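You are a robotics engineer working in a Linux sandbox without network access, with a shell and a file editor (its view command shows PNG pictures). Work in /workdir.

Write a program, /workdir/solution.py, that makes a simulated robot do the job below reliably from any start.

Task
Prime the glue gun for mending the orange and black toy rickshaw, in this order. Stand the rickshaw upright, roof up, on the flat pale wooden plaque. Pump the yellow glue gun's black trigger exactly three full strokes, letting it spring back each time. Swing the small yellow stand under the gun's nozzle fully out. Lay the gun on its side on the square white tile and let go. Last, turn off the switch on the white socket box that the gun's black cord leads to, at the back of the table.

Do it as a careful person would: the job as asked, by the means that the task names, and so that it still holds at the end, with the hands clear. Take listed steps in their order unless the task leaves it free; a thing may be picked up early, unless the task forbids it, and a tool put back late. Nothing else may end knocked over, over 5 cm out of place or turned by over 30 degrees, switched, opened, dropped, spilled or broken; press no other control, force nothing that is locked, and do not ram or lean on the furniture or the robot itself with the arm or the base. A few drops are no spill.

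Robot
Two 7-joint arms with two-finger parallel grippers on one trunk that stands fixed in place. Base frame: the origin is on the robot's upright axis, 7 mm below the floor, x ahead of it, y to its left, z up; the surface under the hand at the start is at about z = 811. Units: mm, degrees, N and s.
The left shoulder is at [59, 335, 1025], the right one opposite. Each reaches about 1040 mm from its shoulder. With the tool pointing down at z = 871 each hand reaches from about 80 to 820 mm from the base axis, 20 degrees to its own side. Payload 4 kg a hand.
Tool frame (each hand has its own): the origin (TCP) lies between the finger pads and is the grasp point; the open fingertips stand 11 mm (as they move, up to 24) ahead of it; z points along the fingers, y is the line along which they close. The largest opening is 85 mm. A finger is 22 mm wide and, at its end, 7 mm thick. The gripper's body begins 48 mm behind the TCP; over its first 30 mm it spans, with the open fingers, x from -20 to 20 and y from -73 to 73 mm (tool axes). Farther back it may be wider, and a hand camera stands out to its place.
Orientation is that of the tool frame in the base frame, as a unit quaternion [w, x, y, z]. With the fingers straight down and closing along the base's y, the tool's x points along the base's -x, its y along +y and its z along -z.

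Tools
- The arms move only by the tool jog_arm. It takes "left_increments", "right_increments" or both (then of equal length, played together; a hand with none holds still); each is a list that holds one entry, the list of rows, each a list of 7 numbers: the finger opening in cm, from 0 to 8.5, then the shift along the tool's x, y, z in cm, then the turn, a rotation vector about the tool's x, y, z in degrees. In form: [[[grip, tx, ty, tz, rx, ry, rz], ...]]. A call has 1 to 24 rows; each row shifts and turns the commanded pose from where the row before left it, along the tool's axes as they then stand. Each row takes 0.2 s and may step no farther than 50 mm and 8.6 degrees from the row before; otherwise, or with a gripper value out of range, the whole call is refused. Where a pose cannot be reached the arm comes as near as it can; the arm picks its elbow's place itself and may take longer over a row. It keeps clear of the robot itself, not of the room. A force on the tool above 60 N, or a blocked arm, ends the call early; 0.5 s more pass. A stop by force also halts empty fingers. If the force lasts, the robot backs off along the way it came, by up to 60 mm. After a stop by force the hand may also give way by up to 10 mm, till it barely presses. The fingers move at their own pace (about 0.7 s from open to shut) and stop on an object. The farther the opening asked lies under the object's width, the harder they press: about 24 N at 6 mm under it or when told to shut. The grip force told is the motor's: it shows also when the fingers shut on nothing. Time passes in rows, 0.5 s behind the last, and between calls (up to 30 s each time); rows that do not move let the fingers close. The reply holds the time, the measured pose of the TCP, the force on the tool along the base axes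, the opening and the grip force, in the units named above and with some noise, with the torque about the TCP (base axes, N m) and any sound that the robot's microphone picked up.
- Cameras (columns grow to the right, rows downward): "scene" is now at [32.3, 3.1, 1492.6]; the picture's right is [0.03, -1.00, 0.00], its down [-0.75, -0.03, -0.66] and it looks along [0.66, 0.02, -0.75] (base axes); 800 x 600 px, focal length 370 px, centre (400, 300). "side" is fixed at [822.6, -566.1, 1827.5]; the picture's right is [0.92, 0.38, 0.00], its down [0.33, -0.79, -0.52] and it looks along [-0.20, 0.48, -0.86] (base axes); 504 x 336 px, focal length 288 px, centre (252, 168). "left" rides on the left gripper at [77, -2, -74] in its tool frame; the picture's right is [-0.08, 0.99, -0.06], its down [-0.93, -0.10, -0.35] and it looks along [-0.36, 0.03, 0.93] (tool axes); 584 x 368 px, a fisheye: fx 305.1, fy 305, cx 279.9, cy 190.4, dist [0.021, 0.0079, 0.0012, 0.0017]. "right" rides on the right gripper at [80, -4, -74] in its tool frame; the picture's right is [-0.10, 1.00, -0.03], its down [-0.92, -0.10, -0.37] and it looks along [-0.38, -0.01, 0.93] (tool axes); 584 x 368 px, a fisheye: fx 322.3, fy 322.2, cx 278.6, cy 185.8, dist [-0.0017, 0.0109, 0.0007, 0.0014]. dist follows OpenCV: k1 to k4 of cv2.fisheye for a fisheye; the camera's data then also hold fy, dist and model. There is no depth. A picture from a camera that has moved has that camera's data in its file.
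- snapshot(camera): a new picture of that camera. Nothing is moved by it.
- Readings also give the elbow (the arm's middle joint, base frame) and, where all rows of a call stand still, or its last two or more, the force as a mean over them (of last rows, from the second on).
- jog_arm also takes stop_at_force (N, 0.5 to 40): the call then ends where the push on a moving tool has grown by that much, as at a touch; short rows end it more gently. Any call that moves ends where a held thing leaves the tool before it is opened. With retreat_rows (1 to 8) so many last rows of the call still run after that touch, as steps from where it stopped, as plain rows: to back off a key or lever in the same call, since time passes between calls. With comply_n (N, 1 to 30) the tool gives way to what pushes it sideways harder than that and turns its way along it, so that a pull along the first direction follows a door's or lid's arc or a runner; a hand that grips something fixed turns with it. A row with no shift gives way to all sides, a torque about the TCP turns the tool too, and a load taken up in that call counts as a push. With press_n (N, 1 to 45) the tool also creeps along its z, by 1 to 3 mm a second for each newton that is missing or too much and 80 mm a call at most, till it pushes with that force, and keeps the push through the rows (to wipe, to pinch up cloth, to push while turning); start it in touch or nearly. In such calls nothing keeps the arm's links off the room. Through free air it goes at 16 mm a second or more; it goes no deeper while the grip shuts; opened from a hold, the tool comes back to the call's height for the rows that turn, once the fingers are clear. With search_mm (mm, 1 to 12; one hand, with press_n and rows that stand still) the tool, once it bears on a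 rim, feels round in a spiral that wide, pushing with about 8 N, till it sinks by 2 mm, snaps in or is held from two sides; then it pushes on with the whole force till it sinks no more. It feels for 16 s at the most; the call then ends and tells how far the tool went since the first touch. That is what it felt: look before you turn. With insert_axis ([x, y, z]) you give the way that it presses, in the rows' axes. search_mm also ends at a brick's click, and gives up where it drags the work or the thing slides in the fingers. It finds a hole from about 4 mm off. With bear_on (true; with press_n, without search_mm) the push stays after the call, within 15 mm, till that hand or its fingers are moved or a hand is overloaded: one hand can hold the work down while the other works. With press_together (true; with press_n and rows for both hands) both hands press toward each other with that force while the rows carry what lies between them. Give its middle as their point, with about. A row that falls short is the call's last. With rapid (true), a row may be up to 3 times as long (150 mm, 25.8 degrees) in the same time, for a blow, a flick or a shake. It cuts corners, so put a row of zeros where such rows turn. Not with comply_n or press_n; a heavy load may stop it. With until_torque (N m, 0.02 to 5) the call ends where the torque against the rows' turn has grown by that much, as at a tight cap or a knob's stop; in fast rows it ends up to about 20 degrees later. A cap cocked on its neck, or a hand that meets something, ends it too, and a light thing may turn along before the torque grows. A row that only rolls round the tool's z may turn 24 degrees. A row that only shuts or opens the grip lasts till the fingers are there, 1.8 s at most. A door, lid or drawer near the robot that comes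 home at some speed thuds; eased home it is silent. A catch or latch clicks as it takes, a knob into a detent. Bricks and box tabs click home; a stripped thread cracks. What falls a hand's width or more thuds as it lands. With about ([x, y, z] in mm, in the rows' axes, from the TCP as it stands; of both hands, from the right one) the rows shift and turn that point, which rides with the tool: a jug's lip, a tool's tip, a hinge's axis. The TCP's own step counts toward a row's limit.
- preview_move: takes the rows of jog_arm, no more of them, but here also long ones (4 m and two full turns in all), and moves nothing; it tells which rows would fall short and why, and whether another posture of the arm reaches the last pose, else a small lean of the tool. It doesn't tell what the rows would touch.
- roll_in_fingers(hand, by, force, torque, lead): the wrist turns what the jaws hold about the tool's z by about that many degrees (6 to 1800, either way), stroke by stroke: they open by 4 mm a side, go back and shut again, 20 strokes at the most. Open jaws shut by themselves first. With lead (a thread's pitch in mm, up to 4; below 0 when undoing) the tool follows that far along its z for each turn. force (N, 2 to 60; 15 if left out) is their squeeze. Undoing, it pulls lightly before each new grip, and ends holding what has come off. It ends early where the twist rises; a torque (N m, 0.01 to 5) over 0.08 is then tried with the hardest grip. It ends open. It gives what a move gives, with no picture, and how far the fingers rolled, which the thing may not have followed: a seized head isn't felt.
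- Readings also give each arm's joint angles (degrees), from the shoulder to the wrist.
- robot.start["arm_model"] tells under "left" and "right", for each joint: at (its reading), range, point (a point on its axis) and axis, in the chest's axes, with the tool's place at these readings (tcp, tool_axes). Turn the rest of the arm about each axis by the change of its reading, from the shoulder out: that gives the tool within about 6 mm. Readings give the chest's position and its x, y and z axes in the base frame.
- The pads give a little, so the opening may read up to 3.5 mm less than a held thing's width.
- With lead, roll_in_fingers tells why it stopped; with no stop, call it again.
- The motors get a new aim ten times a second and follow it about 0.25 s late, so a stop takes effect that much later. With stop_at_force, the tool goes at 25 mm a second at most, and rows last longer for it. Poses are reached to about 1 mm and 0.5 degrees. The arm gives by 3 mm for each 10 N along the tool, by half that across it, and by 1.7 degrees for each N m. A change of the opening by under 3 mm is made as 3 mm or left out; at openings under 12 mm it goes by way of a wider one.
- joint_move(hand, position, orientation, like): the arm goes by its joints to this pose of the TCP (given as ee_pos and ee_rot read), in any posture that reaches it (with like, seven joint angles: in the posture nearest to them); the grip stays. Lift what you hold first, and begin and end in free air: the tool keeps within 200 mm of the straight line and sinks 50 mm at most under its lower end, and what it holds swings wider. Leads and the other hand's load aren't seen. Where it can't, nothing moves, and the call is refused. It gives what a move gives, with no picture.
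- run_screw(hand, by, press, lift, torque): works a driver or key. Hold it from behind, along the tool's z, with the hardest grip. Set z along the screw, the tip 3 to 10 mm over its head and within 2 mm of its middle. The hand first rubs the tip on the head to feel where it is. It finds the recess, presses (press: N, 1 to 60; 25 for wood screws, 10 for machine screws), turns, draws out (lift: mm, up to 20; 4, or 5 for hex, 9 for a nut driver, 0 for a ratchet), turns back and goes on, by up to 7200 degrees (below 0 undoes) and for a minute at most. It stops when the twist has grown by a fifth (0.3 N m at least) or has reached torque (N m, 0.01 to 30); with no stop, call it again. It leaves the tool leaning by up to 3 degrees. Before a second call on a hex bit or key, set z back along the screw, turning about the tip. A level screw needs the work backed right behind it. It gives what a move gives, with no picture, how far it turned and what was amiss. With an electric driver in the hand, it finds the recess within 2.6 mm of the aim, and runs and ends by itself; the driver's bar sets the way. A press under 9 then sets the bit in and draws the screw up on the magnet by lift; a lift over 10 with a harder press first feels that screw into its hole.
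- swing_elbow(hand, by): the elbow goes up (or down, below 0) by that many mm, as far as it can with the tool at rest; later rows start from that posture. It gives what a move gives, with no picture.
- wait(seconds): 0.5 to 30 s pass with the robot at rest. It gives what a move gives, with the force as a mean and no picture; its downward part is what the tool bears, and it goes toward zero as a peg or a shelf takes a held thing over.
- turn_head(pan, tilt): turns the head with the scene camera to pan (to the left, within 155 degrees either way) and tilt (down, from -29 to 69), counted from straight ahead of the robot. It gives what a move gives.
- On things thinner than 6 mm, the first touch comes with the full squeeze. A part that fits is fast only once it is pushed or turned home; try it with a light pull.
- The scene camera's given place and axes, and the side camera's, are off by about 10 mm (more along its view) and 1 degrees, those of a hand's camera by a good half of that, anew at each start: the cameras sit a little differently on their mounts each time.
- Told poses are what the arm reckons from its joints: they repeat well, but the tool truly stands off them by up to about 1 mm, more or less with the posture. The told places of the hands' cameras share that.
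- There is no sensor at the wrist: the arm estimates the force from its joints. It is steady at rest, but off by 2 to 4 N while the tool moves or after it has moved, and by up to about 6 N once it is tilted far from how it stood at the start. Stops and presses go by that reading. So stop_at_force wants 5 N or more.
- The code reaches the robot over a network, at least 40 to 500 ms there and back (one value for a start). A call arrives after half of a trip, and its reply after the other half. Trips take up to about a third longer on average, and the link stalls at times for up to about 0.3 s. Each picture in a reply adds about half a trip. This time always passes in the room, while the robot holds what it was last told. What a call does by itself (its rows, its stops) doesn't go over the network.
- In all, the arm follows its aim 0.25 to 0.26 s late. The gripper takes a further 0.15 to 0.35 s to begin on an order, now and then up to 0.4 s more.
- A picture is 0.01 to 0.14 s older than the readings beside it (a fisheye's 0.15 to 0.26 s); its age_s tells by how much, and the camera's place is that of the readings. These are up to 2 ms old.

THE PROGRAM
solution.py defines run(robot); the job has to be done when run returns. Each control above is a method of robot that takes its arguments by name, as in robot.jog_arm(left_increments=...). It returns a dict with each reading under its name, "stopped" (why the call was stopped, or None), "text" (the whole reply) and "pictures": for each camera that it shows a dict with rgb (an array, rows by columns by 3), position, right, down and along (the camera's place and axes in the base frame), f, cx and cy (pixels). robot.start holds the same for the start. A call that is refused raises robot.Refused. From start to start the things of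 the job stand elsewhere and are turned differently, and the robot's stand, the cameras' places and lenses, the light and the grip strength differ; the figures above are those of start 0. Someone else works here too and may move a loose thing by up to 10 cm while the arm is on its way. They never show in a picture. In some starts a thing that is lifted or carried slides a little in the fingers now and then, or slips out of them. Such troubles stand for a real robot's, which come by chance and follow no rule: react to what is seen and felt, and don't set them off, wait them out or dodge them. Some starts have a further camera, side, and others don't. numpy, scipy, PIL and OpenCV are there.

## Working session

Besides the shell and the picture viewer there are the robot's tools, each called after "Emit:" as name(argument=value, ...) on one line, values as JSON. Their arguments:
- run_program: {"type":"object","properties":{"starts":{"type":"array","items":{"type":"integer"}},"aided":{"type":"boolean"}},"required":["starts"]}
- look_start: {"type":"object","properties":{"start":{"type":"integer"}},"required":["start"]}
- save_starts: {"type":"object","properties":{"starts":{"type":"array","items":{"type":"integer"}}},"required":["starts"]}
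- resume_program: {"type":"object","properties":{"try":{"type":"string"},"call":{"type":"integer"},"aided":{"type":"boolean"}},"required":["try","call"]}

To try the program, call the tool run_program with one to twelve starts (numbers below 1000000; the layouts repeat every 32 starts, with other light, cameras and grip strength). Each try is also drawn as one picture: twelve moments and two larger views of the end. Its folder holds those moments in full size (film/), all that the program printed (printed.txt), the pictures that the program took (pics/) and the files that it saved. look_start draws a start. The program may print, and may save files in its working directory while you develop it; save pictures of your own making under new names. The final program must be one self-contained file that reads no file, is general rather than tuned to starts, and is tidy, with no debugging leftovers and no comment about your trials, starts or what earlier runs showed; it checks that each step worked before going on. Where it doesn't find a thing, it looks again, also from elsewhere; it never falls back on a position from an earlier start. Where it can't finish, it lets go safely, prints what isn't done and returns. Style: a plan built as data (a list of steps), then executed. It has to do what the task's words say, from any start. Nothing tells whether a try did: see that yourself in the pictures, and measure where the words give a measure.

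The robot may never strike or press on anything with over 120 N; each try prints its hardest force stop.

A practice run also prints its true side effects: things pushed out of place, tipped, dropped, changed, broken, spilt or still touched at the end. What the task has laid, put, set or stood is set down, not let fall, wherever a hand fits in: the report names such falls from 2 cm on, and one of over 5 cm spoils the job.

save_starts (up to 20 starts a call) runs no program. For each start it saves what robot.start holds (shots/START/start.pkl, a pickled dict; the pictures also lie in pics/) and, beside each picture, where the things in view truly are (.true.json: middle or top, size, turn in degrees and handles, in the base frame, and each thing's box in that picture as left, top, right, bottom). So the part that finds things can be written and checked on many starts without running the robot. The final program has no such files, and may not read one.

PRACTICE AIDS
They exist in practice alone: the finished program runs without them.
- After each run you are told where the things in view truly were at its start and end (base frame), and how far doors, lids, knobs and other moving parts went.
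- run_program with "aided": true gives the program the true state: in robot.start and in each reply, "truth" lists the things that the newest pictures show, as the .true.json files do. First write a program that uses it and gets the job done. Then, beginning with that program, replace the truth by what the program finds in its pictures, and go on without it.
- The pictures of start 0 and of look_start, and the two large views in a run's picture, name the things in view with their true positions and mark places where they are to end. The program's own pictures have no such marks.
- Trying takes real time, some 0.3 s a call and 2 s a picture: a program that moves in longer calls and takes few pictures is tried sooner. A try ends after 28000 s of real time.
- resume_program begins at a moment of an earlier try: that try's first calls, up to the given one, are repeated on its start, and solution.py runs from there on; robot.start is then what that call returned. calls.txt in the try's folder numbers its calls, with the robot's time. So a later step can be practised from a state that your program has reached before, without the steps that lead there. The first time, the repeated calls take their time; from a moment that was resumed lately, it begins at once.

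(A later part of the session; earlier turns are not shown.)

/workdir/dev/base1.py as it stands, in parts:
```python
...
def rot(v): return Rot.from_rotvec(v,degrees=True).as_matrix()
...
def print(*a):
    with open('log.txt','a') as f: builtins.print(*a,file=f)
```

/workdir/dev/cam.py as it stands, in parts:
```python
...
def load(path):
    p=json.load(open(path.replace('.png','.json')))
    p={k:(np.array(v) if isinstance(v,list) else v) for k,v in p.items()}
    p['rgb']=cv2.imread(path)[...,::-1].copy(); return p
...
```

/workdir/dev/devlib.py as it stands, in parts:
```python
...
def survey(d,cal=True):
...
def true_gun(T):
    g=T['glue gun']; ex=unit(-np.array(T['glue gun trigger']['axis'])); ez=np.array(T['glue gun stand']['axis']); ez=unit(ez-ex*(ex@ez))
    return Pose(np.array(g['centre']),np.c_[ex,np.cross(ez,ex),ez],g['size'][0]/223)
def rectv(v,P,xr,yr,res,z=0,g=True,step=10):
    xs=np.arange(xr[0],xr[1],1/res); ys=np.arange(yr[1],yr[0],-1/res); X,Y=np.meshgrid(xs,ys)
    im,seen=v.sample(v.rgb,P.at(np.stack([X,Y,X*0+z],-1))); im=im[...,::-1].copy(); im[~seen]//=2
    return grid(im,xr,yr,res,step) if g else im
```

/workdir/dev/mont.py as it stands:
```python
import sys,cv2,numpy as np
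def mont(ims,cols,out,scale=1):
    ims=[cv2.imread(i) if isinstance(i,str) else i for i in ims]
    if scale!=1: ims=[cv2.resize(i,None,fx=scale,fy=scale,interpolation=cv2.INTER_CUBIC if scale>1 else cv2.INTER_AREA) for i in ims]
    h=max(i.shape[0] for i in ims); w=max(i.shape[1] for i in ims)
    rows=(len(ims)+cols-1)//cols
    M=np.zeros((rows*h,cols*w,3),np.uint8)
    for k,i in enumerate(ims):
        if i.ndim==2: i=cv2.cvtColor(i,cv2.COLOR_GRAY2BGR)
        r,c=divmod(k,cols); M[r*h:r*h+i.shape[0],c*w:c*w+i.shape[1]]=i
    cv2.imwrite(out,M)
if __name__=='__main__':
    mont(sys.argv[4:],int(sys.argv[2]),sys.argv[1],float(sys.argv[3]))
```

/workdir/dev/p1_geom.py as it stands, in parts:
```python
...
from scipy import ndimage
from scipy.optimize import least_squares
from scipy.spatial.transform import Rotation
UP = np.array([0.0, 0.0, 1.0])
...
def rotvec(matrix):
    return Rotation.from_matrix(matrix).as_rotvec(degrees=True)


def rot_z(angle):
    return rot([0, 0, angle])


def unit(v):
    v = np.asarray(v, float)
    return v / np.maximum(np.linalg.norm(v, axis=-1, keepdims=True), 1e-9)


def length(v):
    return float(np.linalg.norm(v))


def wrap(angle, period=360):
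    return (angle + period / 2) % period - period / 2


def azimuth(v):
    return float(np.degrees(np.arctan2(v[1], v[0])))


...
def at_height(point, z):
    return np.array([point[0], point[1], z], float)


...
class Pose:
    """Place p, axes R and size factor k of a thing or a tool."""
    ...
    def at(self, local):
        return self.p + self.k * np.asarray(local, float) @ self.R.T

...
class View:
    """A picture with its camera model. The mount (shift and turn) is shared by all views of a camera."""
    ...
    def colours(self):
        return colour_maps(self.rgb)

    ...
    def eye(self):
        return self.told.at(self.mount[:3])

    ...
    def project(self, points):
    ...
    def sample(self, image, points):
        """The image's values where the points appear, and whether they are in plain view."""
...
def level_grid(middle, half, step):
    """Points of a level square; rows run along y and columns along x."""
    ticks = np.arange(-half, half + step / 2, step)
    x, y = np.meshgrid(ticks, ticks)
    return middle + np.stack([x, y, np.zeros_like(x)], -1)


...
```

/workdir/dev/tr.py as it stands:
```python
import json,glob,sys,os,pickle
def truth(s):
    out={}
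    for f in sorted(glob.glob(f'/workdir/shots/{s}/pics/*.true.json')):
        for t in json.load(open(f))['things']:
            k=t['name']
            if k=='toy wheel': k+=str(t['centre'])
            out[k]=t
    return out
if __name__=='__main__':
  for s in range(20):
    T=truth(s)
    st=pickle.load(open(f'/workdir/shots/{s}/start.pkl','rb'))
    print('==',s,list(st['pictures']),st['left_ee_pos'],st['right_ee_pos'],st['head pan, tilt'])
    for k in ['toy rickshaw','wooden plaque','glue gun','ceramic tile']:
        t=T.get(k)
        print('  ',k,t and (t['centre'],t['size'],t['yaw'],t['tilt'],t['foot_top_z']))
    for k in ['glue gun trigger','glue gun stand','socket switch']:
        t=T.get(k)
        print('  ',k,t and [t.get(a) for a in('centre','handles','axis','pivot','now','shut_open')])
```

View /tmp/m.png

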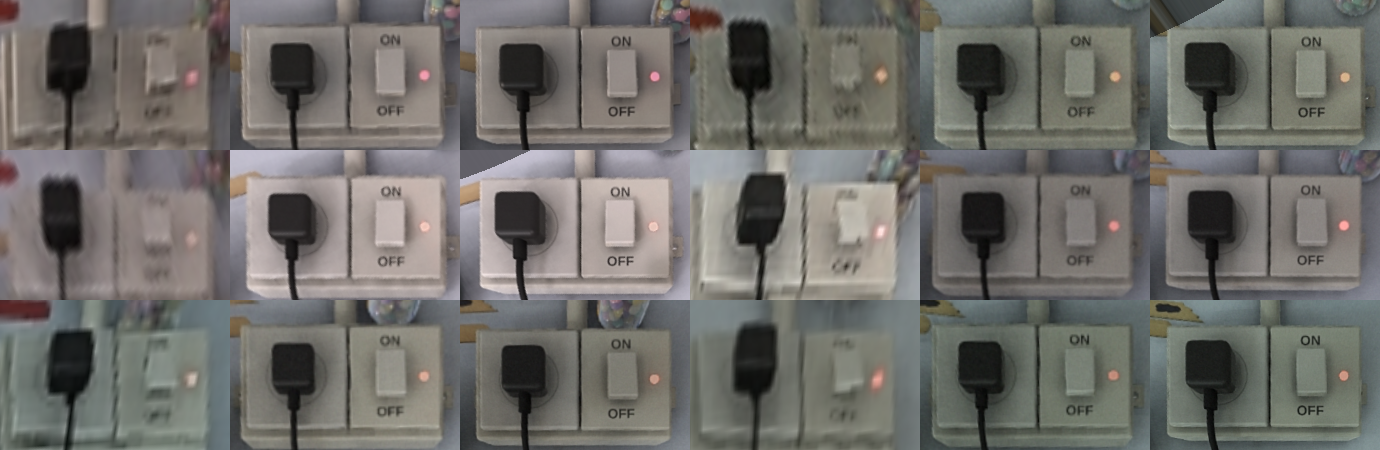

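```bash
cd /workdir && python3 - <<'E'
s=open('/workdir/dev/p2_vision.py').read()
a=s.index("def outline(")
models='''@dataclass(eq=False)
class Shape:
    """A thing as convex parts of given colours. The first colour is the one it is searched by."""
    name: str
    layers: dict
    rest: float           # height of its origin above what it lies on
    face: float           # height above its origin at which it shows best from above
    period: float = 360   # turn after which it looks the same
    roll: float = 0       # how it leans at rest
    slack: tuple = (1, 0.2)  # how far its height and tilt may be from those at rest

    def resting(self, place, yaw, level, k):
        return Pose(at_height(place, level + self.rest * k), rot_z(yaw) @ rot([self.roll, 0, 0]), k)

    def lowest(self, pose):
        return min(pose.at(part)[:, 2].min() for parts in self.layers.values() for part in parts)


# x runs toward the nozzle, y down the handle, z out of the side that lies up
GUN = Shape("glue gun", {"yellow": [
    loft(3, (-86, -67, -47, -5, 5), (-83, -71.5, -40.5, -12, 12), (-70, -75.5, -30, -16.5, 16.5),
         (-20, -75, -26.5, -15.5, 15.5), (20, -74, -30, -15.5, 15.5), (70, -71.5, -37.5, -14, 14),
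         (87.5, -67, -50, -8.5, 8.5), (92.5, -64, -50, -6, 6)),
    loft(3, (-34, -75, -25.5, -13, 13), (-15, -75, -35, -13, 13))[:, [1, 0, 2]],
    loft(3, (-15, -75, -35, -13, 13), (55, -95, -58, -12, 12), (61, -94.5, -61, -8, 8))[:, [1, 0, 2]],
]}, rest=20, face=3, slack=(8, 8))

RICKSHAW_HOOD = [
    loft(4, (-44.5, -24.5, 24.5, 19.5, 25), (-38, -26, 26, 19, 29), (-10, -26.5, 26.5, 19.5, 31),
         (20, -26, 26, 19, 30), (38.5, -23.5, 23.5, 19, 28)),
    loft(12, (-46, -23.5, 23.5, 2, 22), (-16, -23.5, 23.5, 10.5, 25)),
    loft(12, (36, -24, 24, 3.5, 24.5), (47.5, -20, 20, 0.5, 7)),
]
RICKSHAW_BODY = loft(8, (-48.5, -25, 25, -28.5, -1), (-10, -26, 26, -30.5, 0), (30.5, -24.5, 24.5, -29.5, 0),
                     (45.5, -16, 16, -20.5, 5))
RICKSHAW = Shape("rickshaw", {"orange": RICKSHAW_HOOD, "toy": [np.concatenate([*RICKSHAW_HOOD, RICKSHAW_BODY])]},
                 rest=31.5, face=21, roll=-5, slack=(6, 3))

PLAQUE = Shape("plaque", {"wood": [loft(12, (-6.5, -74, 74, -53, 53), (6.5, -74, 74, -53, 53))[:, [1, 2, 0]]]},
               rest=6.5, face=3, period=180)
TILE = Shape("tile", {"white": [box((-53, 53), (-53, 53), (2.5, 3.5))]}, rest=3.5, face=3, period=90)


# ---------------------------------------------------------------- fitting shapes to pictures

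'''
s=s[:a]+models+s[a:]+'''

def find_edges(views, shape, pose, span):
    """For all rim points in view: the point on the shape, the edge seen, its normal, its clearness, a pixel's size."""
    found = []
    for view in views:
        for colour, parts in shape.layers.items():
            local, normals = outline(view.eye, pose, parts)
            points, normals = pose.at(local), normals @ pose.R.T
            offsets, clear, seen, pixel = edge_offsets(view, colour, points, normals, span)
            table = np.column_stack([local, points + normals * offsets[:, None], normals, clear,
                                     np.full(len(local), max(pixel, 0.6)), np.full(len(local), 1 / len(local))])
            found.append(table[seen])
    table = np.concatenate(found)
    return table[:, :3], table[:, 3:6], table[:, 6:9], table[:, 9], table[:, 10], table[:, 11].sum() / len(shape.layers)


def fit(views, shape, guess, slack=None, size_slack=0.0, spans=(14, 9, 5, 3, 2)):
    """The pose near the guess that puts the shape's rim on the edges seen, and the share of the rim that agrees."""
    rise, tilt = slack or shape.slack
    spread = np.array([spans[0], spans[0], rise, tilt, tilt, spans[0], size_slack])

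    def posed(x):
        change = x * spread
        return Pose(guess.p + change[:3], rot(change[3:6]) @ guess.R, guess.k * (1 + change[6]))

    def residuals(x, local, edges, normals, clear, pixel, tolerance):
        errors = ((posed(x).at(local) - edges) * normals).sum(1) / tolerance
        return np.concatenate([0.4 * clear * tolerance / pixel * np.sign(errors) * np.sqrt(np.log1p(errors ** 2)), x])

    x = np.zeros(7)
    for span in spans:
        local, edges, normals, clear, pixel, in_view = find_edges(views, shape, posed(x), span)
        if in_view < 0.25:
            return guess, 0.0
        x = least_squares(residuals, x, args=(local, edges, normals, clear, pixel, np.maximum(pixel, span / 3)),
                          max_nfev=8).x
    agrees = (clear > 0.5) & (abs(((posed(x).at(local) - edges) * normals).sum(1)) < 1.2 + pixel)
    return posed(x), float(np.average(agrees, weights=1 / pixel))


# ---------------------------------------------------------------- searching pictures

CELL = 3.0  # step of the grids that are searched


def footprint(shape):
    """The shape's first colour as seen from above, on a grid centred on its origin."""
    parts = next(iter(shape.layers.values()))
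    half = int(max(abs(part[:, :2]).max() for part in parts) / CELL) + 6
    mask = np.zeros((2 * half + 1, 2 * half + 1), np.uint8)
    for part in parts:
        cv2.fillConvexPoly(mask, cv2.convexHull(np.round(part[:, :2] / CELL + half).astype(np.int32)), 1)
    return mask


def colour_likeness(view, shape, points):
    """High where the shape's colour fills its footprint and ends around it."""
    colour, seen = view.sample(view.colours[next(iter(shape.layers))], points)
    inside = footprint(shape)
    around = cv2.dilate(inside, np.ones((9, 9), np.uint8)) - inside
    return cv2.filter2D(colour * seen, -1, inside / inside.sum() - around / around.sum())


def tile_likeness(view, shape, points):
    """High where four straight edges of the tile's length enclose plain white."""
    log, seen = view.sample(view.colours["log"], points)
    white = view.sample(view.colours["white"], points)[0]
    half = round(shape.layers["white"][0].max() / CELL)
    blur = max(1.0, length(view.eye - points.mean((0, 1))) / view.focal[0] / CELL)
    sides, busy = [], 0
    for axis in (0, 1):
        slope = ndimage.gaussian_filter1d(log, blur, axis=axis, order=1) * 3.3 * blur
        busy = busy + np.minimum(edge_strength(slope), 1)
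        slope /= np.maximum(edge_strength(slope), 1)[..., None]
        halves = ndimage.maximum_filter1d(edge_strength(ndimage.uniform_filter1d(slope, half, axis=1 - axis)), 3, axis)
        line = np.minimum(np.roll(halves, half // 2, 1 - axis), np.roll(halves, -(half // 2), 1 - axis)) * seen
        sides += [np.roll(line, half, axis), np.roll(line, -half, axis)]
    plain = ndimage.uniform_filter(white * seen * ramp(busy, 1.2, 0.4), 2 * half - 5)
    return np.prod(np.array(sides) + 0.02, axis=0) ** 0.25 * plain ** 2


def search(view, shape, likeness, zone, half, count=4):
    """The likeliest resting poses of a shape, with their scores, within half of the zone's place on the table."""
    grid = level_grid(np.array([0, 0, shape.rest + shape.face]), half / zone.k, CELL)
    peaks = []
    for yaw in np.arange(0, shape.period, min(10, shape.period / 24)):
        points = replace(zone, R=rot_z(yaw)).at(grid)
        score = likeness(view, shape, points)
        rows, columns = np.nonzero((score == ndimage.maximum_filter(score, 15)) & (score > 0.05))
        peaks += [(float(score[r, c]), shape.resting(points[r, c], yaw, zone.p[2], zone.k)) for r, c in zip(rows, columns)]
    best = []
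    for score, pose in sorted(peaks, key=lambda peak: -peak[0]):
        if len(best) < count and all(length(pose.p - other.p) > 35 or abs(wrap(pose.yaw - other.yaw, shape.period)) > 100
                                     for _, other in best):
            best.append((score, pose))
    return best
'''
open('/workdir/dev/p2_vision.py','w').write(s)
E
cat >> dev/devlib.py <<'E'
def tipz_(w): return 11+np.sqrt(57.15**2-(w/2-4.9)**2)-43.04
def gripper_(w):
    t=tipz_(w); h=w/2; out=[]
    for s in(1,-1):
        out.append(np.r_[box((-13,13),(h-2,h+9),[t+1]),box((-15,15),(h-2,h+24),[t-45])]*[1,s,1])
        out.append(np.r_[box((-20,20),(h-4,h+32),[t-40]),box((-22,22),(0,max(45,h+34)),[-70])]*[1,s,1])
    return out
def mask(v):
    if v.hand is None: return
    H=Pose(*v.hand); m=np.zeros(v.hidden.shape,np.uint8)
    for part in gripper_(v.width): cv2.fillConvexPoly(m,cv2.convexHull(v.project(H.at(part)).astype(np.int32)),1)
    v.hidden=m>0
NAMES={'glue gun':'glue gun','rickshaw':'toy rickshaw','plaque':'wooden plaque','tile':'ceramic tile'}
E
cat > /tmp/a.py <<'E'
exec(open('/workdir/dev/devlib.py').read())
from tr import truth
for s in range(int(sys.argv[1]),22,2):
    T=truth(s); st=pickle.load(open(f'/workdir/shots/{s}/start.pkl','rb'))
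    v=View('scene',st['pictures']['scene'],np.zeros(6)); G=T['glue gun']
    k=G['size'][0]/223; tz=[T[n]['foot_top_z'][0] for n in('ceramic tile','wooden plaque') if n in T][0]
    zone=Pose(np.array([600,100,tz]),np.eye(3),k); out=f'{s:2d}'
    for sh,lk in((GUN,colour_likeness),(RICKSHAW,colour_likeness),(PLAQUE,colour_likeness),(TILE,tile_likeness)):
        t0=time.time(); c=search(v,sh,lk,zone,600); t=T.get(NAMES[sh.name]); dt=time.time()-t0
        if t is None: continue
        good=[];bad=[]
        for sc,p in c:
            q,ql=fit([v],sh,p)
            (good if length((q.p-t['centre'])[:2])<50 and abs(wrap(q.yaw-t['yaw'],min(180,sh.period)))<10 else bad).append((round(sc,2),round(ql,2)))
        out+=f' | {sh.name[:4]} {good[:1]} {bad[:1]}'
    print(out,round(dt,1))
E
(python3 /tmp/a.py 0 > /tmp/g.txt &  python3 /tmp/a.py 1 > /tmp/t.txt; wait); cat /tmp/g.txt /tmp/t.txt | sort -n
```

```text
 0 | glue [(0.69, 0.97)] [(0.48, 0.45)] | rick [(0.77, 0.98)] [(0.59, 0.34)] | plaq [(0.87, 1.0)] [(0.46, 0.38)] | tile [(0.99, 1.0)] [(0.41, 0.69)] 2.3
 1 | glue [(0.67, 0.96)] [(0.51, 0.46)] | rick [(0.78, 0.95)] [(0.58, 0.61)] | plaq [(0.71, 0.79)] [(0.54, 0.42)] | tile [(1.0, 1.0)] [(0.35, 0.68)] 2.4
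 2 | glue [(0.75, 0.98)] [(0.49, 0.43)] | rick [(0.81, 0.97)] [(0.59, 0.58)] | plaq [(0.93, 1.0)] [(0.49, 0.42)] | tile [(0.94, 1.0)] [(0.43, 0.75)] 2.7
 3 | glue [(0.67, 0.97)] [(0.51, 0.45)] | rick [(0.79, 0.83)] [(0.54, 0.62)] | plaq [(0.81, 1.0)] [(0.49, 0.36)] | tile [(0.98, 1.0)] [(0.34, 0.67)] 2.3
 4 | glue [(0.76, 0.98)] [(0.49, 0.44)] | rick [(0.79, 0.96)] [(0.59, 0.4)] | plaq [(0.9, 1.0)] [(0.54, 0.41)] | tile [(0.97, 1.0)] [(0.43, 0.74)] 2.7
 5 | glue [(0.72, 0.97)] [(0.46, 0.44)] | rick [(0.79, 0.9)] [(0.6, 0.74)] | plaq [(0.92, 1.0)] [(0.47, 0.58)] | tile [(0.8, 1.0)] [(0.38, 0.92)] 3.5
 6 | glue [(0.72, 0.97)] [(0.48, 0.36)] | rick [(0.75, 0.97)] [(0.58, 0.74)] | plaq [(0.87, 1.0)] [(0.42, 0.33)] | tile [(0.94, 1.0)] [(0.42, 0.76)] 2.2
 7 | glue [(0.76, 0.98)] [(0.49, 0.44)] | rick [(0.77, 0.99)] [(0.65, 0.73)] | plaq [(0.91, 1.0)] [(0.52, 0.37)] | tile [(0.95, 1.0)] [(0.35, 0.72)] 2.9
 8 | glue [(0.62, 0.98)] [(0.5, 0.66)] | rick [(0.8, 0.87)] [(0.56, 0.67)] | plaq [(0.8, 1.0)] [(0.47, 0.4)] | tile [(0.99, 1.0)] [(0.46, 0.86)] 2.8
 9 | glue [(0.65, 0.97)] [(0.42, 0.47)] | rick [(0.53, 0.73)] [(0.64, 0.79)] | plaq [] [(0.55, 0.49)] | tile [(0.94, 1.0)] [(0.45, 0.84)] 3.0
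10 | glue [(0.54, 0.96)] [(0.43, 0.53)] | rick [] [(0.55, 0.57)] | plaq [] [(0.47, 0.31)] | tile [(0.43, 0.74)] [(0.39, 0.56)] 3.0
11 | glue [(0.73, 0.97)] [(0.45, 0.47)] | rick [(0.84, 0.95)] [(0.57, 0.68)] | plaq [(0.89, 1.0)] [(0.56, 0.38)] | tile [(0.57, 0.84)] [(0.32, 0.88)] 3.8
12 | glue [(0.72, 0.96)] [(0.48, 0.44)] | rick [(0.77, 0.94)] [(0.59, 0.67)] | plaq [(0.9, 1.0)] [(0.61, 0.65)] | tile [(0.87, 1.0)] [(0.38, 0.75)] 3.1
13 | glue [(0.71, 0.95)] [(0.51, 0.44)] | rick [(0.74, 0.95)] [(0.36, 0.68)] | plaq [(0.77, 0.92)] [(0.44, 0.25)] | tile [(0.92, 0.99)] [(0.4, 0.75)] 2.2
14 | glue [(0.73, 0.98)] [(0.5, 0.45)] | rick [(0.75, 0.9)] [(0.52, 0.77)] | plaq [(0.85, 1.0)] [(0.59, 0.4)] | tile [(0.7, 1.0)] [(0.38, 0.89)] 3.0
15 | glue [(0.71, 0.97)] [(0.48, 0.45)] | rick [(0.78, 0.96)] [(0.56, 0.68)] | plaq [(0.89, 1.0)] [(0.69, 0.42)] | tile [(0.97, 1.0)] [(0.42, 0.75)] 2.8
16 | glue [(0.75, 0.97)] [(0.47, 0.43)] | rick [(0.78, 0.92)] [(0.59, 0.64)] | plaq [(0.89, 1.0)] [(0.41, 0.48)] | tile [(0.93, 1.0)] [(0.41, 0.44)] 2.8
17 | glue [(0.77, 0.98)] [(0.47, 0.43)] | rick [(0.72, 0.97)] [(0.56, 0.71)] | plaq [(0.91, 0.99)] [(0.59, 0.34)] | tile [(0.85, 0.99)] [(0.42, 0.84)] 2.8
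18 | glue [(0.58, 0.97)] [(0.49, 0.5)] | rick [] [(0.75, 0.97)] | plaq [(0.73, 1.0)] [(0.49, 0.4)] | tile [(0.67, 1.0)] [(0.42, 0.57)] 2.3
19 | glue [(0.71, 0.96)] [(0.51, 0.43)] | rick [(0.8, 0.98)] [(0.6, 0.73)] | plaq [(0.88, 1.0)] [(0.46, 0.39)] | tile [(0.97, 1.0)] [(0.31, 0.43)] 2.3
20 | glue [(0.68, 0.97)] [(0.52, 0.46)] | rick [(0.75, 0.99)] [(0.57, 0.38)] | plaq [(0.84, 1.0)] [(0.63, 0.37)] | tile [(1.0, 1.0)] [(0.49, 0.44)] 2.2
21 | glue [(0.69, 0.96)] [(0.5, 0.45)] | rick [(0.75, 0.99)] [(0.6, 0.72)] | plaq [(0.63, 0.98)] [(0.46, 0.38)] | tile [(0.99, 1.0)] [(0.36, 0.74)] 2.3
```

```bash
cd /workdir && python3 - <<'E'
import sys; sys.path.insert(0,'dev')
from mont import mont; from tr import truth
import cv2
mont([cv2.imread(f'shots/{s}/pics/000_scene.png')[150:500,80:650] for s in(9,10,18,11)],2,'/tmp/m.png',1.15)
for s in (9,10,18): print(truth(s).get('toy rickshaw'),truth(s).get('wooden plaque'))
E
```

```text
{'name': 'toy rickshaw', 'centre': [526.0, 336.0, 739.0], 'size': [88.0, 47.0, 59.0], 'yaw': -34.0, 'tilt': 5, 'foot_top_z': [706.0, 772.0], 'box': [265, 211, 301, 239]} {'name': 'wooden plaque', 'centre': [444.0, 536.0, 717.0], 'size': [131.0, 94.0, 11.0], 'yaw': 123.0, 'tilt': 0, 'foot_top_z': [711.0, 722.0], 'box': [322, 255, 389, 312]}
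{'name': 'toy rickshaw', 'centre': [959.0, 329.0, 838.0], 'size': [99.0, 52.0, 65.0], 'yaw': -81.0, 'tilt': 5, 'foot_top_z': [801.0, 875.0], 'box': [334, 284, 375, 317]} {'name': 'wooden plaque', 'centre': [829.0, 427.0, 813.0], 'size': [147.0, 105.0, 13.0], 'yaw': 5.0, 'tilt': 0, 'foot_top_z': [806.0, 819.0], 'box': [377, 244, 424, 306]}
{'name': 'toy rickshaw', 'centre': [563.0, 577.0, 830.0], 'size': [100.0, 53.0, 66.0], 'yaw': -180.0, 'tilt': 5, 'foot_top_z': [792.0, 868.0], 'box': [296, 278, 348, 327]} {'name': 'wooden plaque', 'centre': [327.0, 486.0, 804.0], 'size': [148.0, 106.0, 13.0], 'yaw': -68.0, 'tilt': 0, 'foot_top_z': [798.0, 811.0], 'box': [343, 218, 412, 270]}
```

View /tmp/m.png

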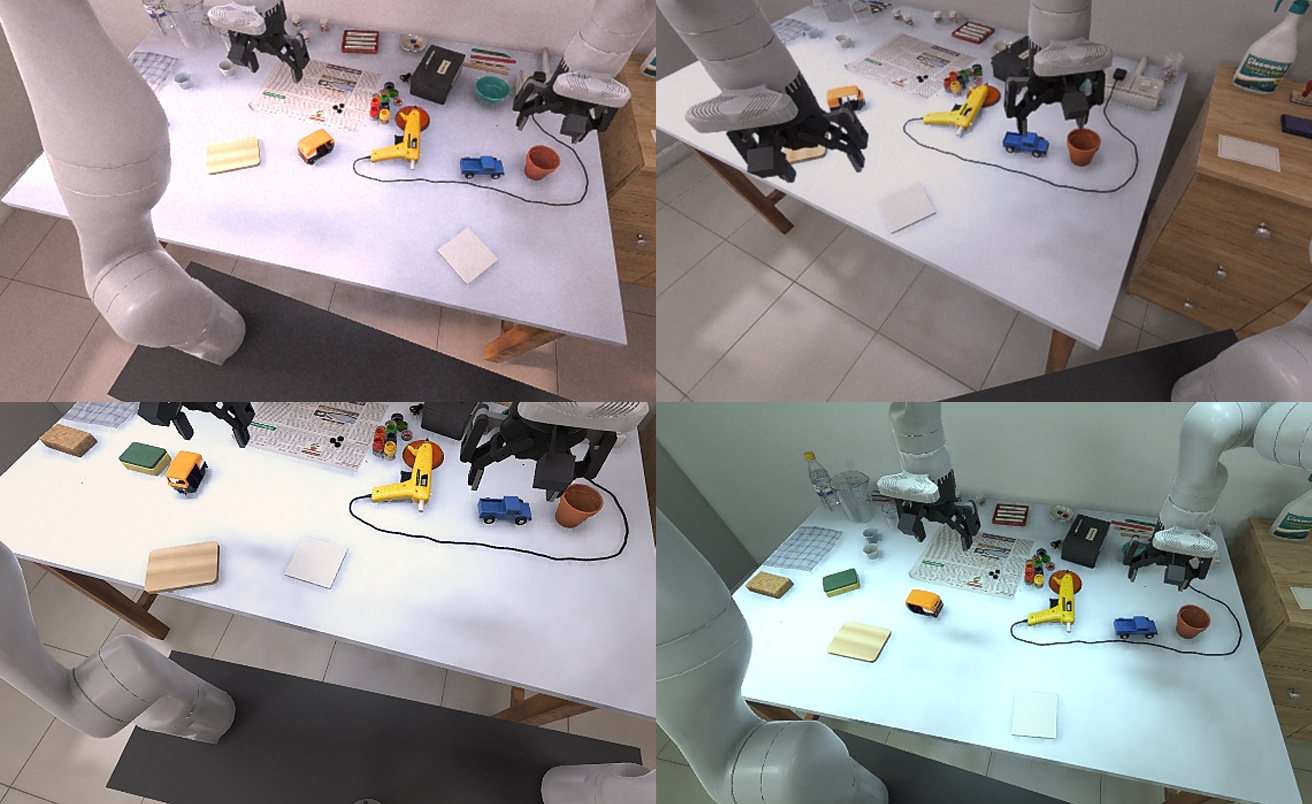

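```bash
cd /workdir && python3 - <<'E'
s=open('/workdir/dev/p2_vision.py').read()
s=s.replace("""    value = image.max(2)
    pale""","""    value = image.max(2)
    glare = 12 * ramp(image[..., 0], 235, 252)  # where red is clipped, warm colours drift toward yellow
    pale""")
s=s.replace("ramp(hue, 56, 46)","ramp(hue - glare, 54, 44)").replace('''        "wood": ramp(hue, 15, 25) * ramp(hue, 65, 52) * ramp(saturation, 0.1, 0.2) * ramp(saturation, 0.72, 0.55)
        * ramp(value, 0.35, 0.6),''','''        "wood": wood * ramp(value, 0.35, 0.6),''').replace("    black = ramp(","    wood = ramp(hue, 15, 25) * ramp(hue - glare, 65, 52) * ramp(saturation, 0.1, 0.2) * ramp(saturation, 0.72, 0.55)\n    black = ramp(")
open('/workdir/dev/p2_vision.py','w').write(s)
E
cat > /tmp/b.py <<'E'
exec(open('/workdir/dev/devlib.py').read())
A=[];B=[]
for s in (2,8,10,13,17,19):
    V,T,M,tz=survey(f'runs/007_start{s}')
    w=T['socket switch']; k=true_gun(T).k; S=Pose(np.array(w['pivot']),rot_z(azimuth(w['axis'])-90),k)
    for v,L in ((V[-2],A),(V[-1],B)):
        L.append(rectv(v,Pose(S.p,S.R@rot_z(-90),k),(-130,50),(-60,60),4,g=False).astype(float))
        g=level_grid(np.array([0,-29,0]),9,.25); r=v.sample(v.rgb[...,0].astype(np.float32),S.at(g))[0]; m=r>(r.max()+np.median(r))/2
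        print(s,g[m].mean(0),round(np.sqrt(m.sum()/16/np.pi),1),unit(S.local(v.eye)-[0,-29,0]).round(2)*10)
mont([grid(np.mean(L,0).astype(np.uint8),(-130,50),(-60,60),4) for L in(A,B)],2,'/tmp/m.png')
E
python3 /tmp/b.py
```

```text
2 [  0.  -28.7   0. ] 4.1 [-4.   1.1  9.1]
2 [ -1.2 -29.1   0. ] 4.0 [-3.9  2.   9. ]
8 [ -1.2 -29.5   0. ] 4.1 [-4.1 -0.1  9.1]
8 [ -1.8 -29.2   0. ] 4.0 [-4.3  1.   9. ]
10 [ -1.3 -29.1   0. ] 3.9 [-4.2  0.   9.1]
10 [ -1.1 -27.9   0. ] 3.9 [-4.5  1.   8.9]
13 [ -0.6 -28.4   0. ] 4.0 [-4.   1.8  9. ]
13 [ -0.3 -28.3   0. ] 4.2 [-3.8  2.7  8.8]
17 [ -0.8 -28.4   0. ] 3.9 [-4.1  1.8  9. ]
17 [ -3.4 -28.8   0. ] 4.0 [-4.   2.8  8.7]
19 [ -0.2 -27.8   0. ] 4.1 [-4.2  1.3  9. ]
19 [ -0.4 -28.1   0. ] 4.1 [-4.1  2.4  8.8]
```

View /tmp/m.png

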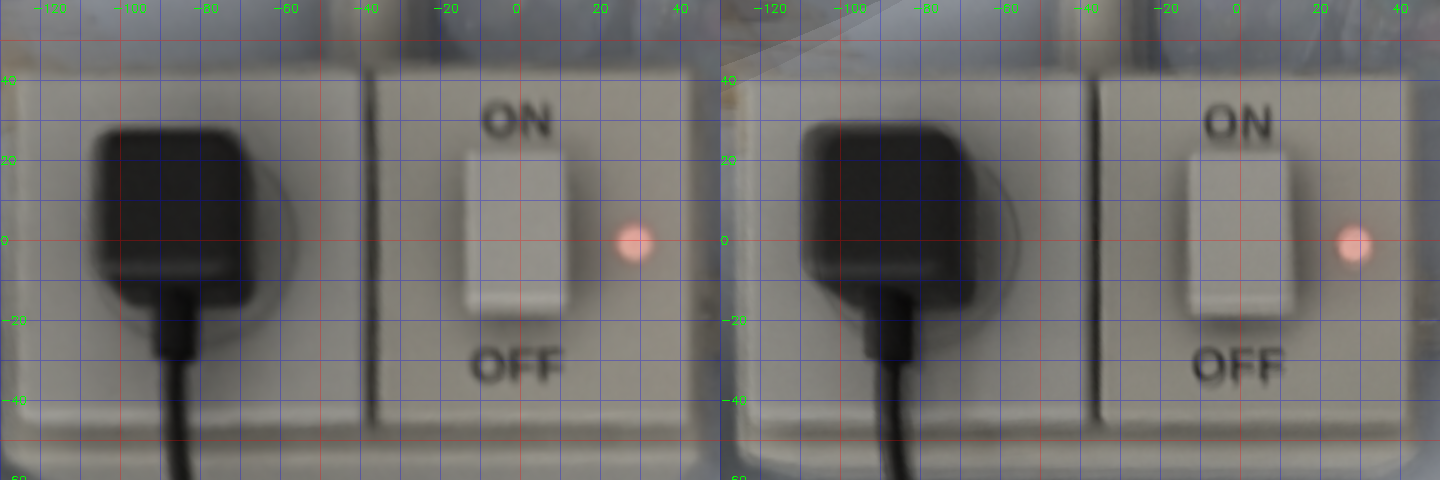

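```bash
cd /workdir && python3 - <<'E'
s=open('/workdir/dev/p2_vision.py').read()
s=s.replace('''

# ---------------------------------------------------------------- fitting shapes''','''
# the origin is on the face plate, in the middle of the rocker; x runs toward ON and y toward the plug
SOCKET = Shape("socket box", {"black": [box((-17, 17), (65, 100), (0, 24))]}, rest=48, face=0)


# ---------------------------------------------------------------- fitting shapes''')
s+='''

# ---------------------------------------------------------------- the switch

def plate_marks(lit):
    """Shades of the face plate round the rocker, a cell to the mm: the seam, the two words and the lamp."""
    x, y = np.moveaxis(level_grid(np.zeros(3), 40, 1)[..., :2], -1, 0)
    shade = np.zeros(x.shape, np.float32)
    shade[abs(y - 36.5) < 1] = -1
    shade[(abs(x - 30.5) < 4) & (abs(y) < 8.5)] = -0.5
    shade[(abs(x + 30.5) < 4) & (abs(y) < 11.5)] = -0.5
    shade[np.hypot(x, y + 28.7) < 4] = 0.6 if lit else -0.4
    return shade


def detail(image, blur):
    return cv2.GaussianBlur(image, (0, 0), blur) - cv2.GaussianBlur(image, (0, 0), 4 * blur)


def socket_likeness(view, shape, points):
    """High where a black plug sits beside a white plate with the switch's marks."""
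    plug = ndimage.maximum_filter(colour_likeness(view, shape, points + 12 * UP), 5)
    red, seen = view.sample(view.colours["log"][..., 0].copy(), points)
    white = ndimage.uniform_filter(view.sample(view.colours["plain"], points)[0] * seen, round(60 / CELL))
    marks = detail(plate_marks(True), CELL)[1::round(CELL), 1::round(CELL)]
    match = np.pad(cv2.matchTemplate(np.clip(detail(red, 1), -0.08, 0.08), marks, cv2.TM_CCOEFF_NORMED), len(marks) // 2)
    return np.sqrt(np.maximum(plug, 0) * np.maximum(match, 0)) * white


def fit_switch(views, guess, lit=True):
    """The pose of the socket box that puts the plate's marks on those seen, and how well they agree."""
    grid = level_grid(np.zeros(3), 40, 1)
    reds = [view.colours["log"][..., 0].copy() for view in views]

    def posed(x):
        return replace(guess, p=guess.p + x[:3], R=rot_z(x[3]) @ guess.R)

    def mismatch(x, marks, blur):
        agreement = [unit(detail(view.sample(red, posed(x).at(grid))[0], blur).ravel()) @ marks
                     for view, red in zip(views, reds)]
        return (x[2] / 60) ** 2 - np.mean(agreement)

    x = np.zeros(4)
    for blur in (3.0, 1.5):
        best = minimize(mismatch, x, args=(unit(detail(plate_marks(lit), blur).ravel()), blur), method="Nelder-Mead",
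                        options={"initial_simplex": x + blur * np.eye(5, 4), "xatol": 0.1, "fatol": 1e-3})
        x = best.x
    return posed(x), -float(best.fun)
'''
s=s.replace('''        "log": np.log''','''        "plain": ramp(saturation, 0.45, 0.3) * ramp(value, 0.25, 0.4),
        "log": np.log''')
open('/workdir/dev/p2_vision.py','w').write(s)
s=open('/workdir/dev/p1_geom.py').read()
s=s.replace("import least_squares","import least_squares, minimize")
open('/workdir/dev/p1_geom.py','w').write(s)
E
cat > /tmp/b.py <<'E'
exec(open('/workdir/dev/devlib.py').read())
for s in eval(sys.argv[1]):
    V,T,M,tz=survey(f'runs/007_start{s}')
    for v in V: mask(v)
    G=true_gun(T); k=G.k
    w=T['socket switch']; S=Pose(np.array(w['pivot'])-2*UP,rot_z(azimuth(w['axis'])-90),k)
    sc=[v for v in V if v.tag=='clear'][0]
    zone=Pose(np.array([700,0,tz]),np.eye(3),k)
    t0=time.time(); c=search(sc,SOCKET,socket_likeness,zone,700)
    print(s,'scene',[(round(a,2),round(length(p.p-S.p)),round(wrap(p.yaw-S.yaw))) for a,p in c],round(time.time()-t0,1))
    c=search(V[-2],SOCKET,socket_likeness,replace(zone,p=at_height(S.p,tz)),200)
    print('   hand',[(round(a,2),round(length(p.p-S.p)),round(fit_switch(V[-2:-1],p)[1],2)) for a,p in c])
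    for vs in (V[-2:-1],V[-1:],V[-2:]):
        q,ql=fit_switch(vs,c[0][1]); print('   ',S.local(q.p),round(wrap(q.yaw-S.yaw),1),round(ql,2),round(fit_switch(vs,q,False)[1],2),end=';')
    print()
    VV=[v for v in V if v.tag!='start']
    c=search(sc,GUN,colour_likeness,replace(zone,k=0.95),500); q,ql=fit(VV,GUN,c[0][1],size_slack=0.06)
    print('   gun',G.local(q.p),rotvec(G.R.T@q.R),round(q.k/k,3),round(ql,2))
    for sh,lk in((RICKSHAW,colour_likeness),(PLAQUE,colour_likeness),(TILE,tile_likeness)):
        t=T[NAMES[sh.name]]; o=[]
        for a,p in search(sc,sh,lk,zone,600,3):
            q,ql=fit(VV,sh,p); e=q.p-t['centre']; o.append(f'{a:.2f} {ql:.2f} '+(f'{e} {wrap(q.yaw-t["yaw"],sh.period):.1f}' if length(e)<30 else 'x'))
        print('  ',sh.name,' | '.join(o))
E
(python3 /tmp/b.py 2,8,10 > /tmp/g.txt &  python3 /tmp/b.py 13,17,19 > /tmp/t.txt; wait); cat /tmp/g.txt /tmp/t.txt
```

```text
2 scene [(0.5, 113, 107), (0.49, 4, -3), (0.44, 455, 167), (0.42, 1046, 87)] 3.3
   hand [(0.65, 2, 0.75), (0.55, 111, 0.31), (0.38, 159, 0.17), (0.36, 38, 0.27)]
    [-0.4  1.2  2.7] 0.4 0.75 0.56;    [-0.3  0.2  0.4] 0.1 0.75 0.57;    [-0.2  0.7  1.1] 0.1 0.71 0.53;
   gun [ 0.2 -1.1  0.6] [0.2 0.6 0. ] 0.994 0.93
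   rickshaw 0.81 0.99 [-0.2 -0.6 -0.3] 0.5 | 0.81 0.80 [-2.  -2.7 -0.2] -178.3 | 0.58 0.32 x
   plaque 0.93 0.96 [-0.6  0.3 -1.4] 0.2 | 0.44 0.30 x | 0.42 0.18 x
   tile 0.96 1.00 [ 0.6 -0.7 -1.3] 0.6 | 0.43 0.63 x | 0.37 0.83 x
8 scene [(0.57, 4, -2), (0.46, 80, 68), (0.42, 391, 78), (0.41, 111, 88)] 3.0
   hand [(0.67, 1, 0.78), (0.47, 158, 0.12), (0.45, 106, 0.3), (0.42, 39, 0.28)]
    [-1.1  0.6  1.8] -0.0 0.78 0.6;    [-1.2  0.3  0.5] 0.2 0.78 0.63;    [-1.2  0.4  1.4] 0.0 0.77 0.61;
   gun [-0.5 -0.7  3.1] [-0.7  0.6 -0.1] 0.988 0.93
   rickshaw 0.78 0.95 [-0.6 -0.2  1.1] 0.5 | 0.78 0.76 [ 3.7 -0.8  1.1] -179.7 | 0.56 0.16 x
   plaque 0.82 0.86 [ 0.  -0.2  0.6] 0.4 | 0.46 0.09 x | 0.36 0.16 x
   tile 0.95 1.00 [1.2 1.4 0.5] 0.0 | 0.50 0.75 x | 0.48 0.72 x
10 scene [(0.5, 5, -2), (0.5, 922, -112), (0.49, 1391, 8), (0.45, 147, -102)] 2.6
   hand [(0.66, 4, 0.76), (0.6, 122, 0.29), (0.41, 40, 0.2), (0.39, 53, 0.34)]
    [ 0.8  1.  -2.5] -0.1 0.76 0.69;    [ 1.2  1.5 -3.4] 0.1 0.75 0.7;    [ 1.2  1.4 -3.3] -0.0 0.76 0.69;
   gun [ 0.4  0.2 -1.2] [-0.5  0.2  0.2] 0.994 0.93
   rickshaw 0.50 0.16 x | 0.49 0.14 x | 0.43 0.69 x
   plaque 0.81 0.82 [ 0.2  2.2 -3.5] 0.4 | 0.50 0.09 x | 0.46 0.32 x
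   tile 0.46 0.92 [ 0.6  0.2 -3.3] 0.6 | 0.39 0.61 x | 0.34 0.59 x
13 scene [(0.56, 4, -3), (0.44, 990, 87), (0.43, 131, 107), (0.43, 496, 167)] 2.8
   hand [(0.7, 1, 0.8), (0.57, 125, 0.31), (0.41, 58, 0.28), (0.39, 37, 0.18)]
    [0.5 1.1 0.2] -0.3 0.8 0.59;    [ 0.6  0.6 -0. ] -0.3 0.78 0.58;    [ 0.7  0.8 -0.3] -0.3 0.79 0.58;
   gun [ 0.  -0.2 -0.3] [ 0.2  0.5 -0. ] 0.995 0.94
   rickshaw 0.83 0.96 [ 0.7 -0.1 -1.2] 0.4 | 0.82 0.77 [ 2.9  0.5 -0.6] 178.7 | 0.66 0.44 x
   plaque 0.72 0.98 [ 1.   0.3 -0.7] 0.3 | 0.38 0.31 x | 0.34 0.17 x
   tile 0.85 0.99 [ 1.   1.2 -1.4] -0.6 | 0.33 0.59 x | 0.25 0.72 x
17 scene [(0.58, 4, 0), (0.48, 436, 170), (0.46, 135, -110), (0.42, 109, 100)] 3.3
   hand [(0.69, 2, 0.83), (0.46, 155, 0.23), (0.44, 109, 0.27), (0.41, 36, 0.18)]
    [-0.7  1.3  2.4] 0.2 0.83 0.68;    [-2.  -0.1 -0.5] 0.2 0.8 0.67;    [-1.3  0.7  1.1] 0.2 0.72 0.59;
   gun [-0.7 -0.2  1.1] [ 0.2  0.6 -0.2] 0.997 0.93
   rickshaw 0.73 0.97 [ 0.  -0.2  0.4] 0.0 | 0.73 0.81 [-2.9 -0.5 -0.6] -178.3 | 0.53 0.40 x
   plaque 0.92 1.00 [-0.8  0.3  0.4] -0.1 | 0.48 0.71 x | 0.46 0.28 x
   tile 0.90 1.00 [ 0.   0.6 -0.5] -0.1 | 0.54 0.50 x | 0.46 0.65 x
19 scene [(0.57, 7, 2), (0.49, 124, 102), (0.45, 1084, 92), (0.45, 488, 172)] 2.9
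   hand [(0.7, 2, 0.82), (0.61, 120, 0.28), (0.41, 39, 0.25), (0.39, 56, 0.31)]
    [0.4 1.7 1.6] -0.0 0.82 0.66;    [0.6 0.7 0.2] -0.1 0.82 0.66;    [0.8 1.3 0.2] -0.0 0.78 0.63;
   gun [-0.6  0.5  2.7] [-0.1  0.2 -0.1] 0.988 0.93
   rickshaw 0.81 0.96 [ 0.6 -0.9  0.8] -0.3 | 0.80 0.76 [ 1.8 -2.   1.9] 178.4 | 0.62 0.38 x
   plaque 0.91 0.87 [-0.8  0.6  1.7] -0.1 | 0.57 0.33 x | 0.40 0.22 x
   tile 0.90 1.00 [ 0.6  0.6 -0.8] -0.0 | 0.32 0.34 x | 0.31 0.55 x
```

```bash
cd /workdir && cat > /tmp/b.py <<'E'
exec(open('/workdir/dev/devlib.py').read())
ims=[]
for s in (2,8,10,13,17,19):
    V,T,M,tz=survey(f'runs/007_start{s}')
    G=true_gun(T); k=G.k
    w=T['socket switch']; S=Pose(np.array(w['pivot'])-2*UP,rot_z(azimuth(w['axis'])-90),k)
    sc=[v for v in V if v.tag=='clear'][0]
    zone=Pose(np.array([700,0,tz]),np.eye(3),k)
    c=search(sc,SOCKET,socket_likeness,zone,700,6)
    print(s,'scene',[(round(a,2),round(length(p.p-S.p)),round(fit_switch([sc],p)[1],2),round(fit([sc],SOCKET,p,spans=(5,3))[1],2)) for a,p in c])
    im=sc.rgb[...,::-1].copy()
    for a,p in c: cv2.circle(im,sc.project(p.at([0,82,0])).astype(int),8,(0,0,255),1)
    if s in(10,19): ims.append(im[60:520])
mont(ims,2,'/tmp/m.png',.9)
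E
python3 /tmp/b.py
```

```text
2 scene [(0.5, 113, 0.26, 0.74), (0.49, 4, 0.5, 0.94), (0.44, 455, 0.28, 0.66), (0.42, 1046, 0.37, 0.61), (0.42, 1130, 0.4, 0.37), (0.4, 307, 0.29, 0.66)]
8 scene [(0.57, 4, 0.65, 0.97), (0.46, 80, 0.24, 0.76), (0.42, 391, 0.3, 0.6), (0.41, 111, 0.19, 0.92), (0.4, 121, 0.12, 0.81), (0.38, 831, 0.28, 0.32)]
10 scene [(0.5, 5, 0.54, 0.89), (0.5, 922, 0.25, 0.56), (0.49, 1391, 0.34, 0.45), (0.45, 147, 0.25, 0.48), (0.45, 786, 0.23, 0.35), (0.42, 83, 0.19, 0.69)]
13 scene [(0.56, 4, 0.69, 0.97), (0.44, 990, 0.5, 0.55), (0.43, 131, 0.26, 0.81), (0.43, 496, 0.36, 0.61), (0.41, 426, 0.3, 0.5), (0.41, 731, 0.46, 0.29)]
17 scene [(0.58, 4, 0.62, 0.98), (0.48, 436, 0.35, 0.58), (0.46, 135, 0.28, 0.81), (0.42, 109, 0.25, 0.76), (0.41, 100, 0.32, 0.65), (0.41, 290, 0.3, 0.63)]
19 scene [(0.57, 7, 0.57, 0.97), (0.49, 124, 0.25, 0.94), (0.45, 1084, 0.39, 0.31), (0.45, 488, 0.37, 0.48), (0.45, 634, 0.27, 0.32), (0.44, 148, 0.28, 0.81)]
```

View /tmp/m.png

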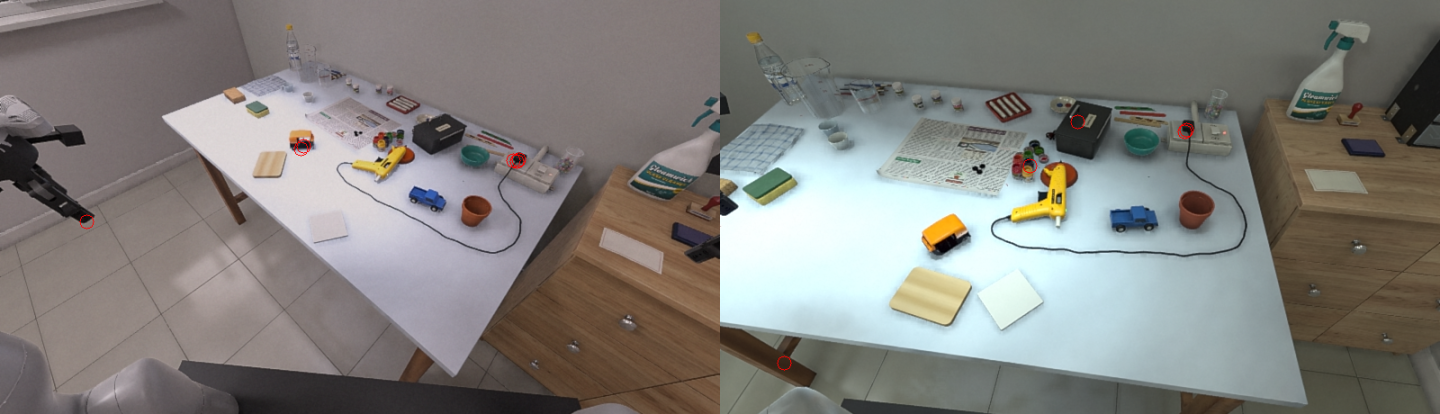

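```bash
cd /workdir && cat > /tmp/b.py <<'E'
exec(open('/workdir/dev/devlib.py').read())
ims=[]
for s in (10,8):
  V,T,M,tz=survey(f'runs/007_start{s}')
  sc=[v for v in V if v.tag=='clear'][0]
  for n,c in (('toy rickshaw','orange'),('ceramic tile','white')):
    u,v=sc.project(np.array(T[n]['centre'])).astype(int); sl=np.s_[v-28:v+28,u-28:u+28]
    ims+=[sc.rgb[sl][...,::-1].copy(),(sc.colours[c][sl]*255).astype(np.uint8)]
    print(sc.rgb[v-9:v+3,u].tolist() if c=='orange' else sc.rgb[v,u-24:u-10].tolist())
mont(ims,4,'/tmp/m.png',5)
E
python3 /tmp/b.py
```

```text
[[205, 158, 105], [211, 160, 93], [213, 160, 89], [211, 158, 87], [210, 158, 86], [212, 158, 92], [209, 157, 106], [193, 152, 126], [221, 199, 195], [207, 202, 210], [177, 178, 192], [157, 159, 171]]
[[214, 211, 217], [210, 206, 215], [207, 206, 215], [205, 204, 214], [203, 202, 212], [197, 195, 203], [206, 200, 206], [207, 198, 203], [206, 198, 201], [204, 196, 200], [202, 195, 199], [204, 196, 199], [206, 197, 201], [205, 197, 200]]
[[233, 155, 15], [230, 153, 12], [234, 154, 14], [234, 155, 15], [231, 154, 14], [234, 156, 15], [235, 155, 15], [234, 157, 18], [232, 155, 24], [228, 153, 39], [255, 193, 89], [216, 146, 49]]
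[[167, 179, 186], [165, 177, 184], [168, 182, 186], [157, 169, 169], [183, 192, 188], [193, 201, 194], [194, 199, 190], [194, 201, 190], [195, 203, 190], [195, 201, 189], [194, 201, 190], [195, 201, 191], [193, 202, 190], [196, 204, 190]]
```

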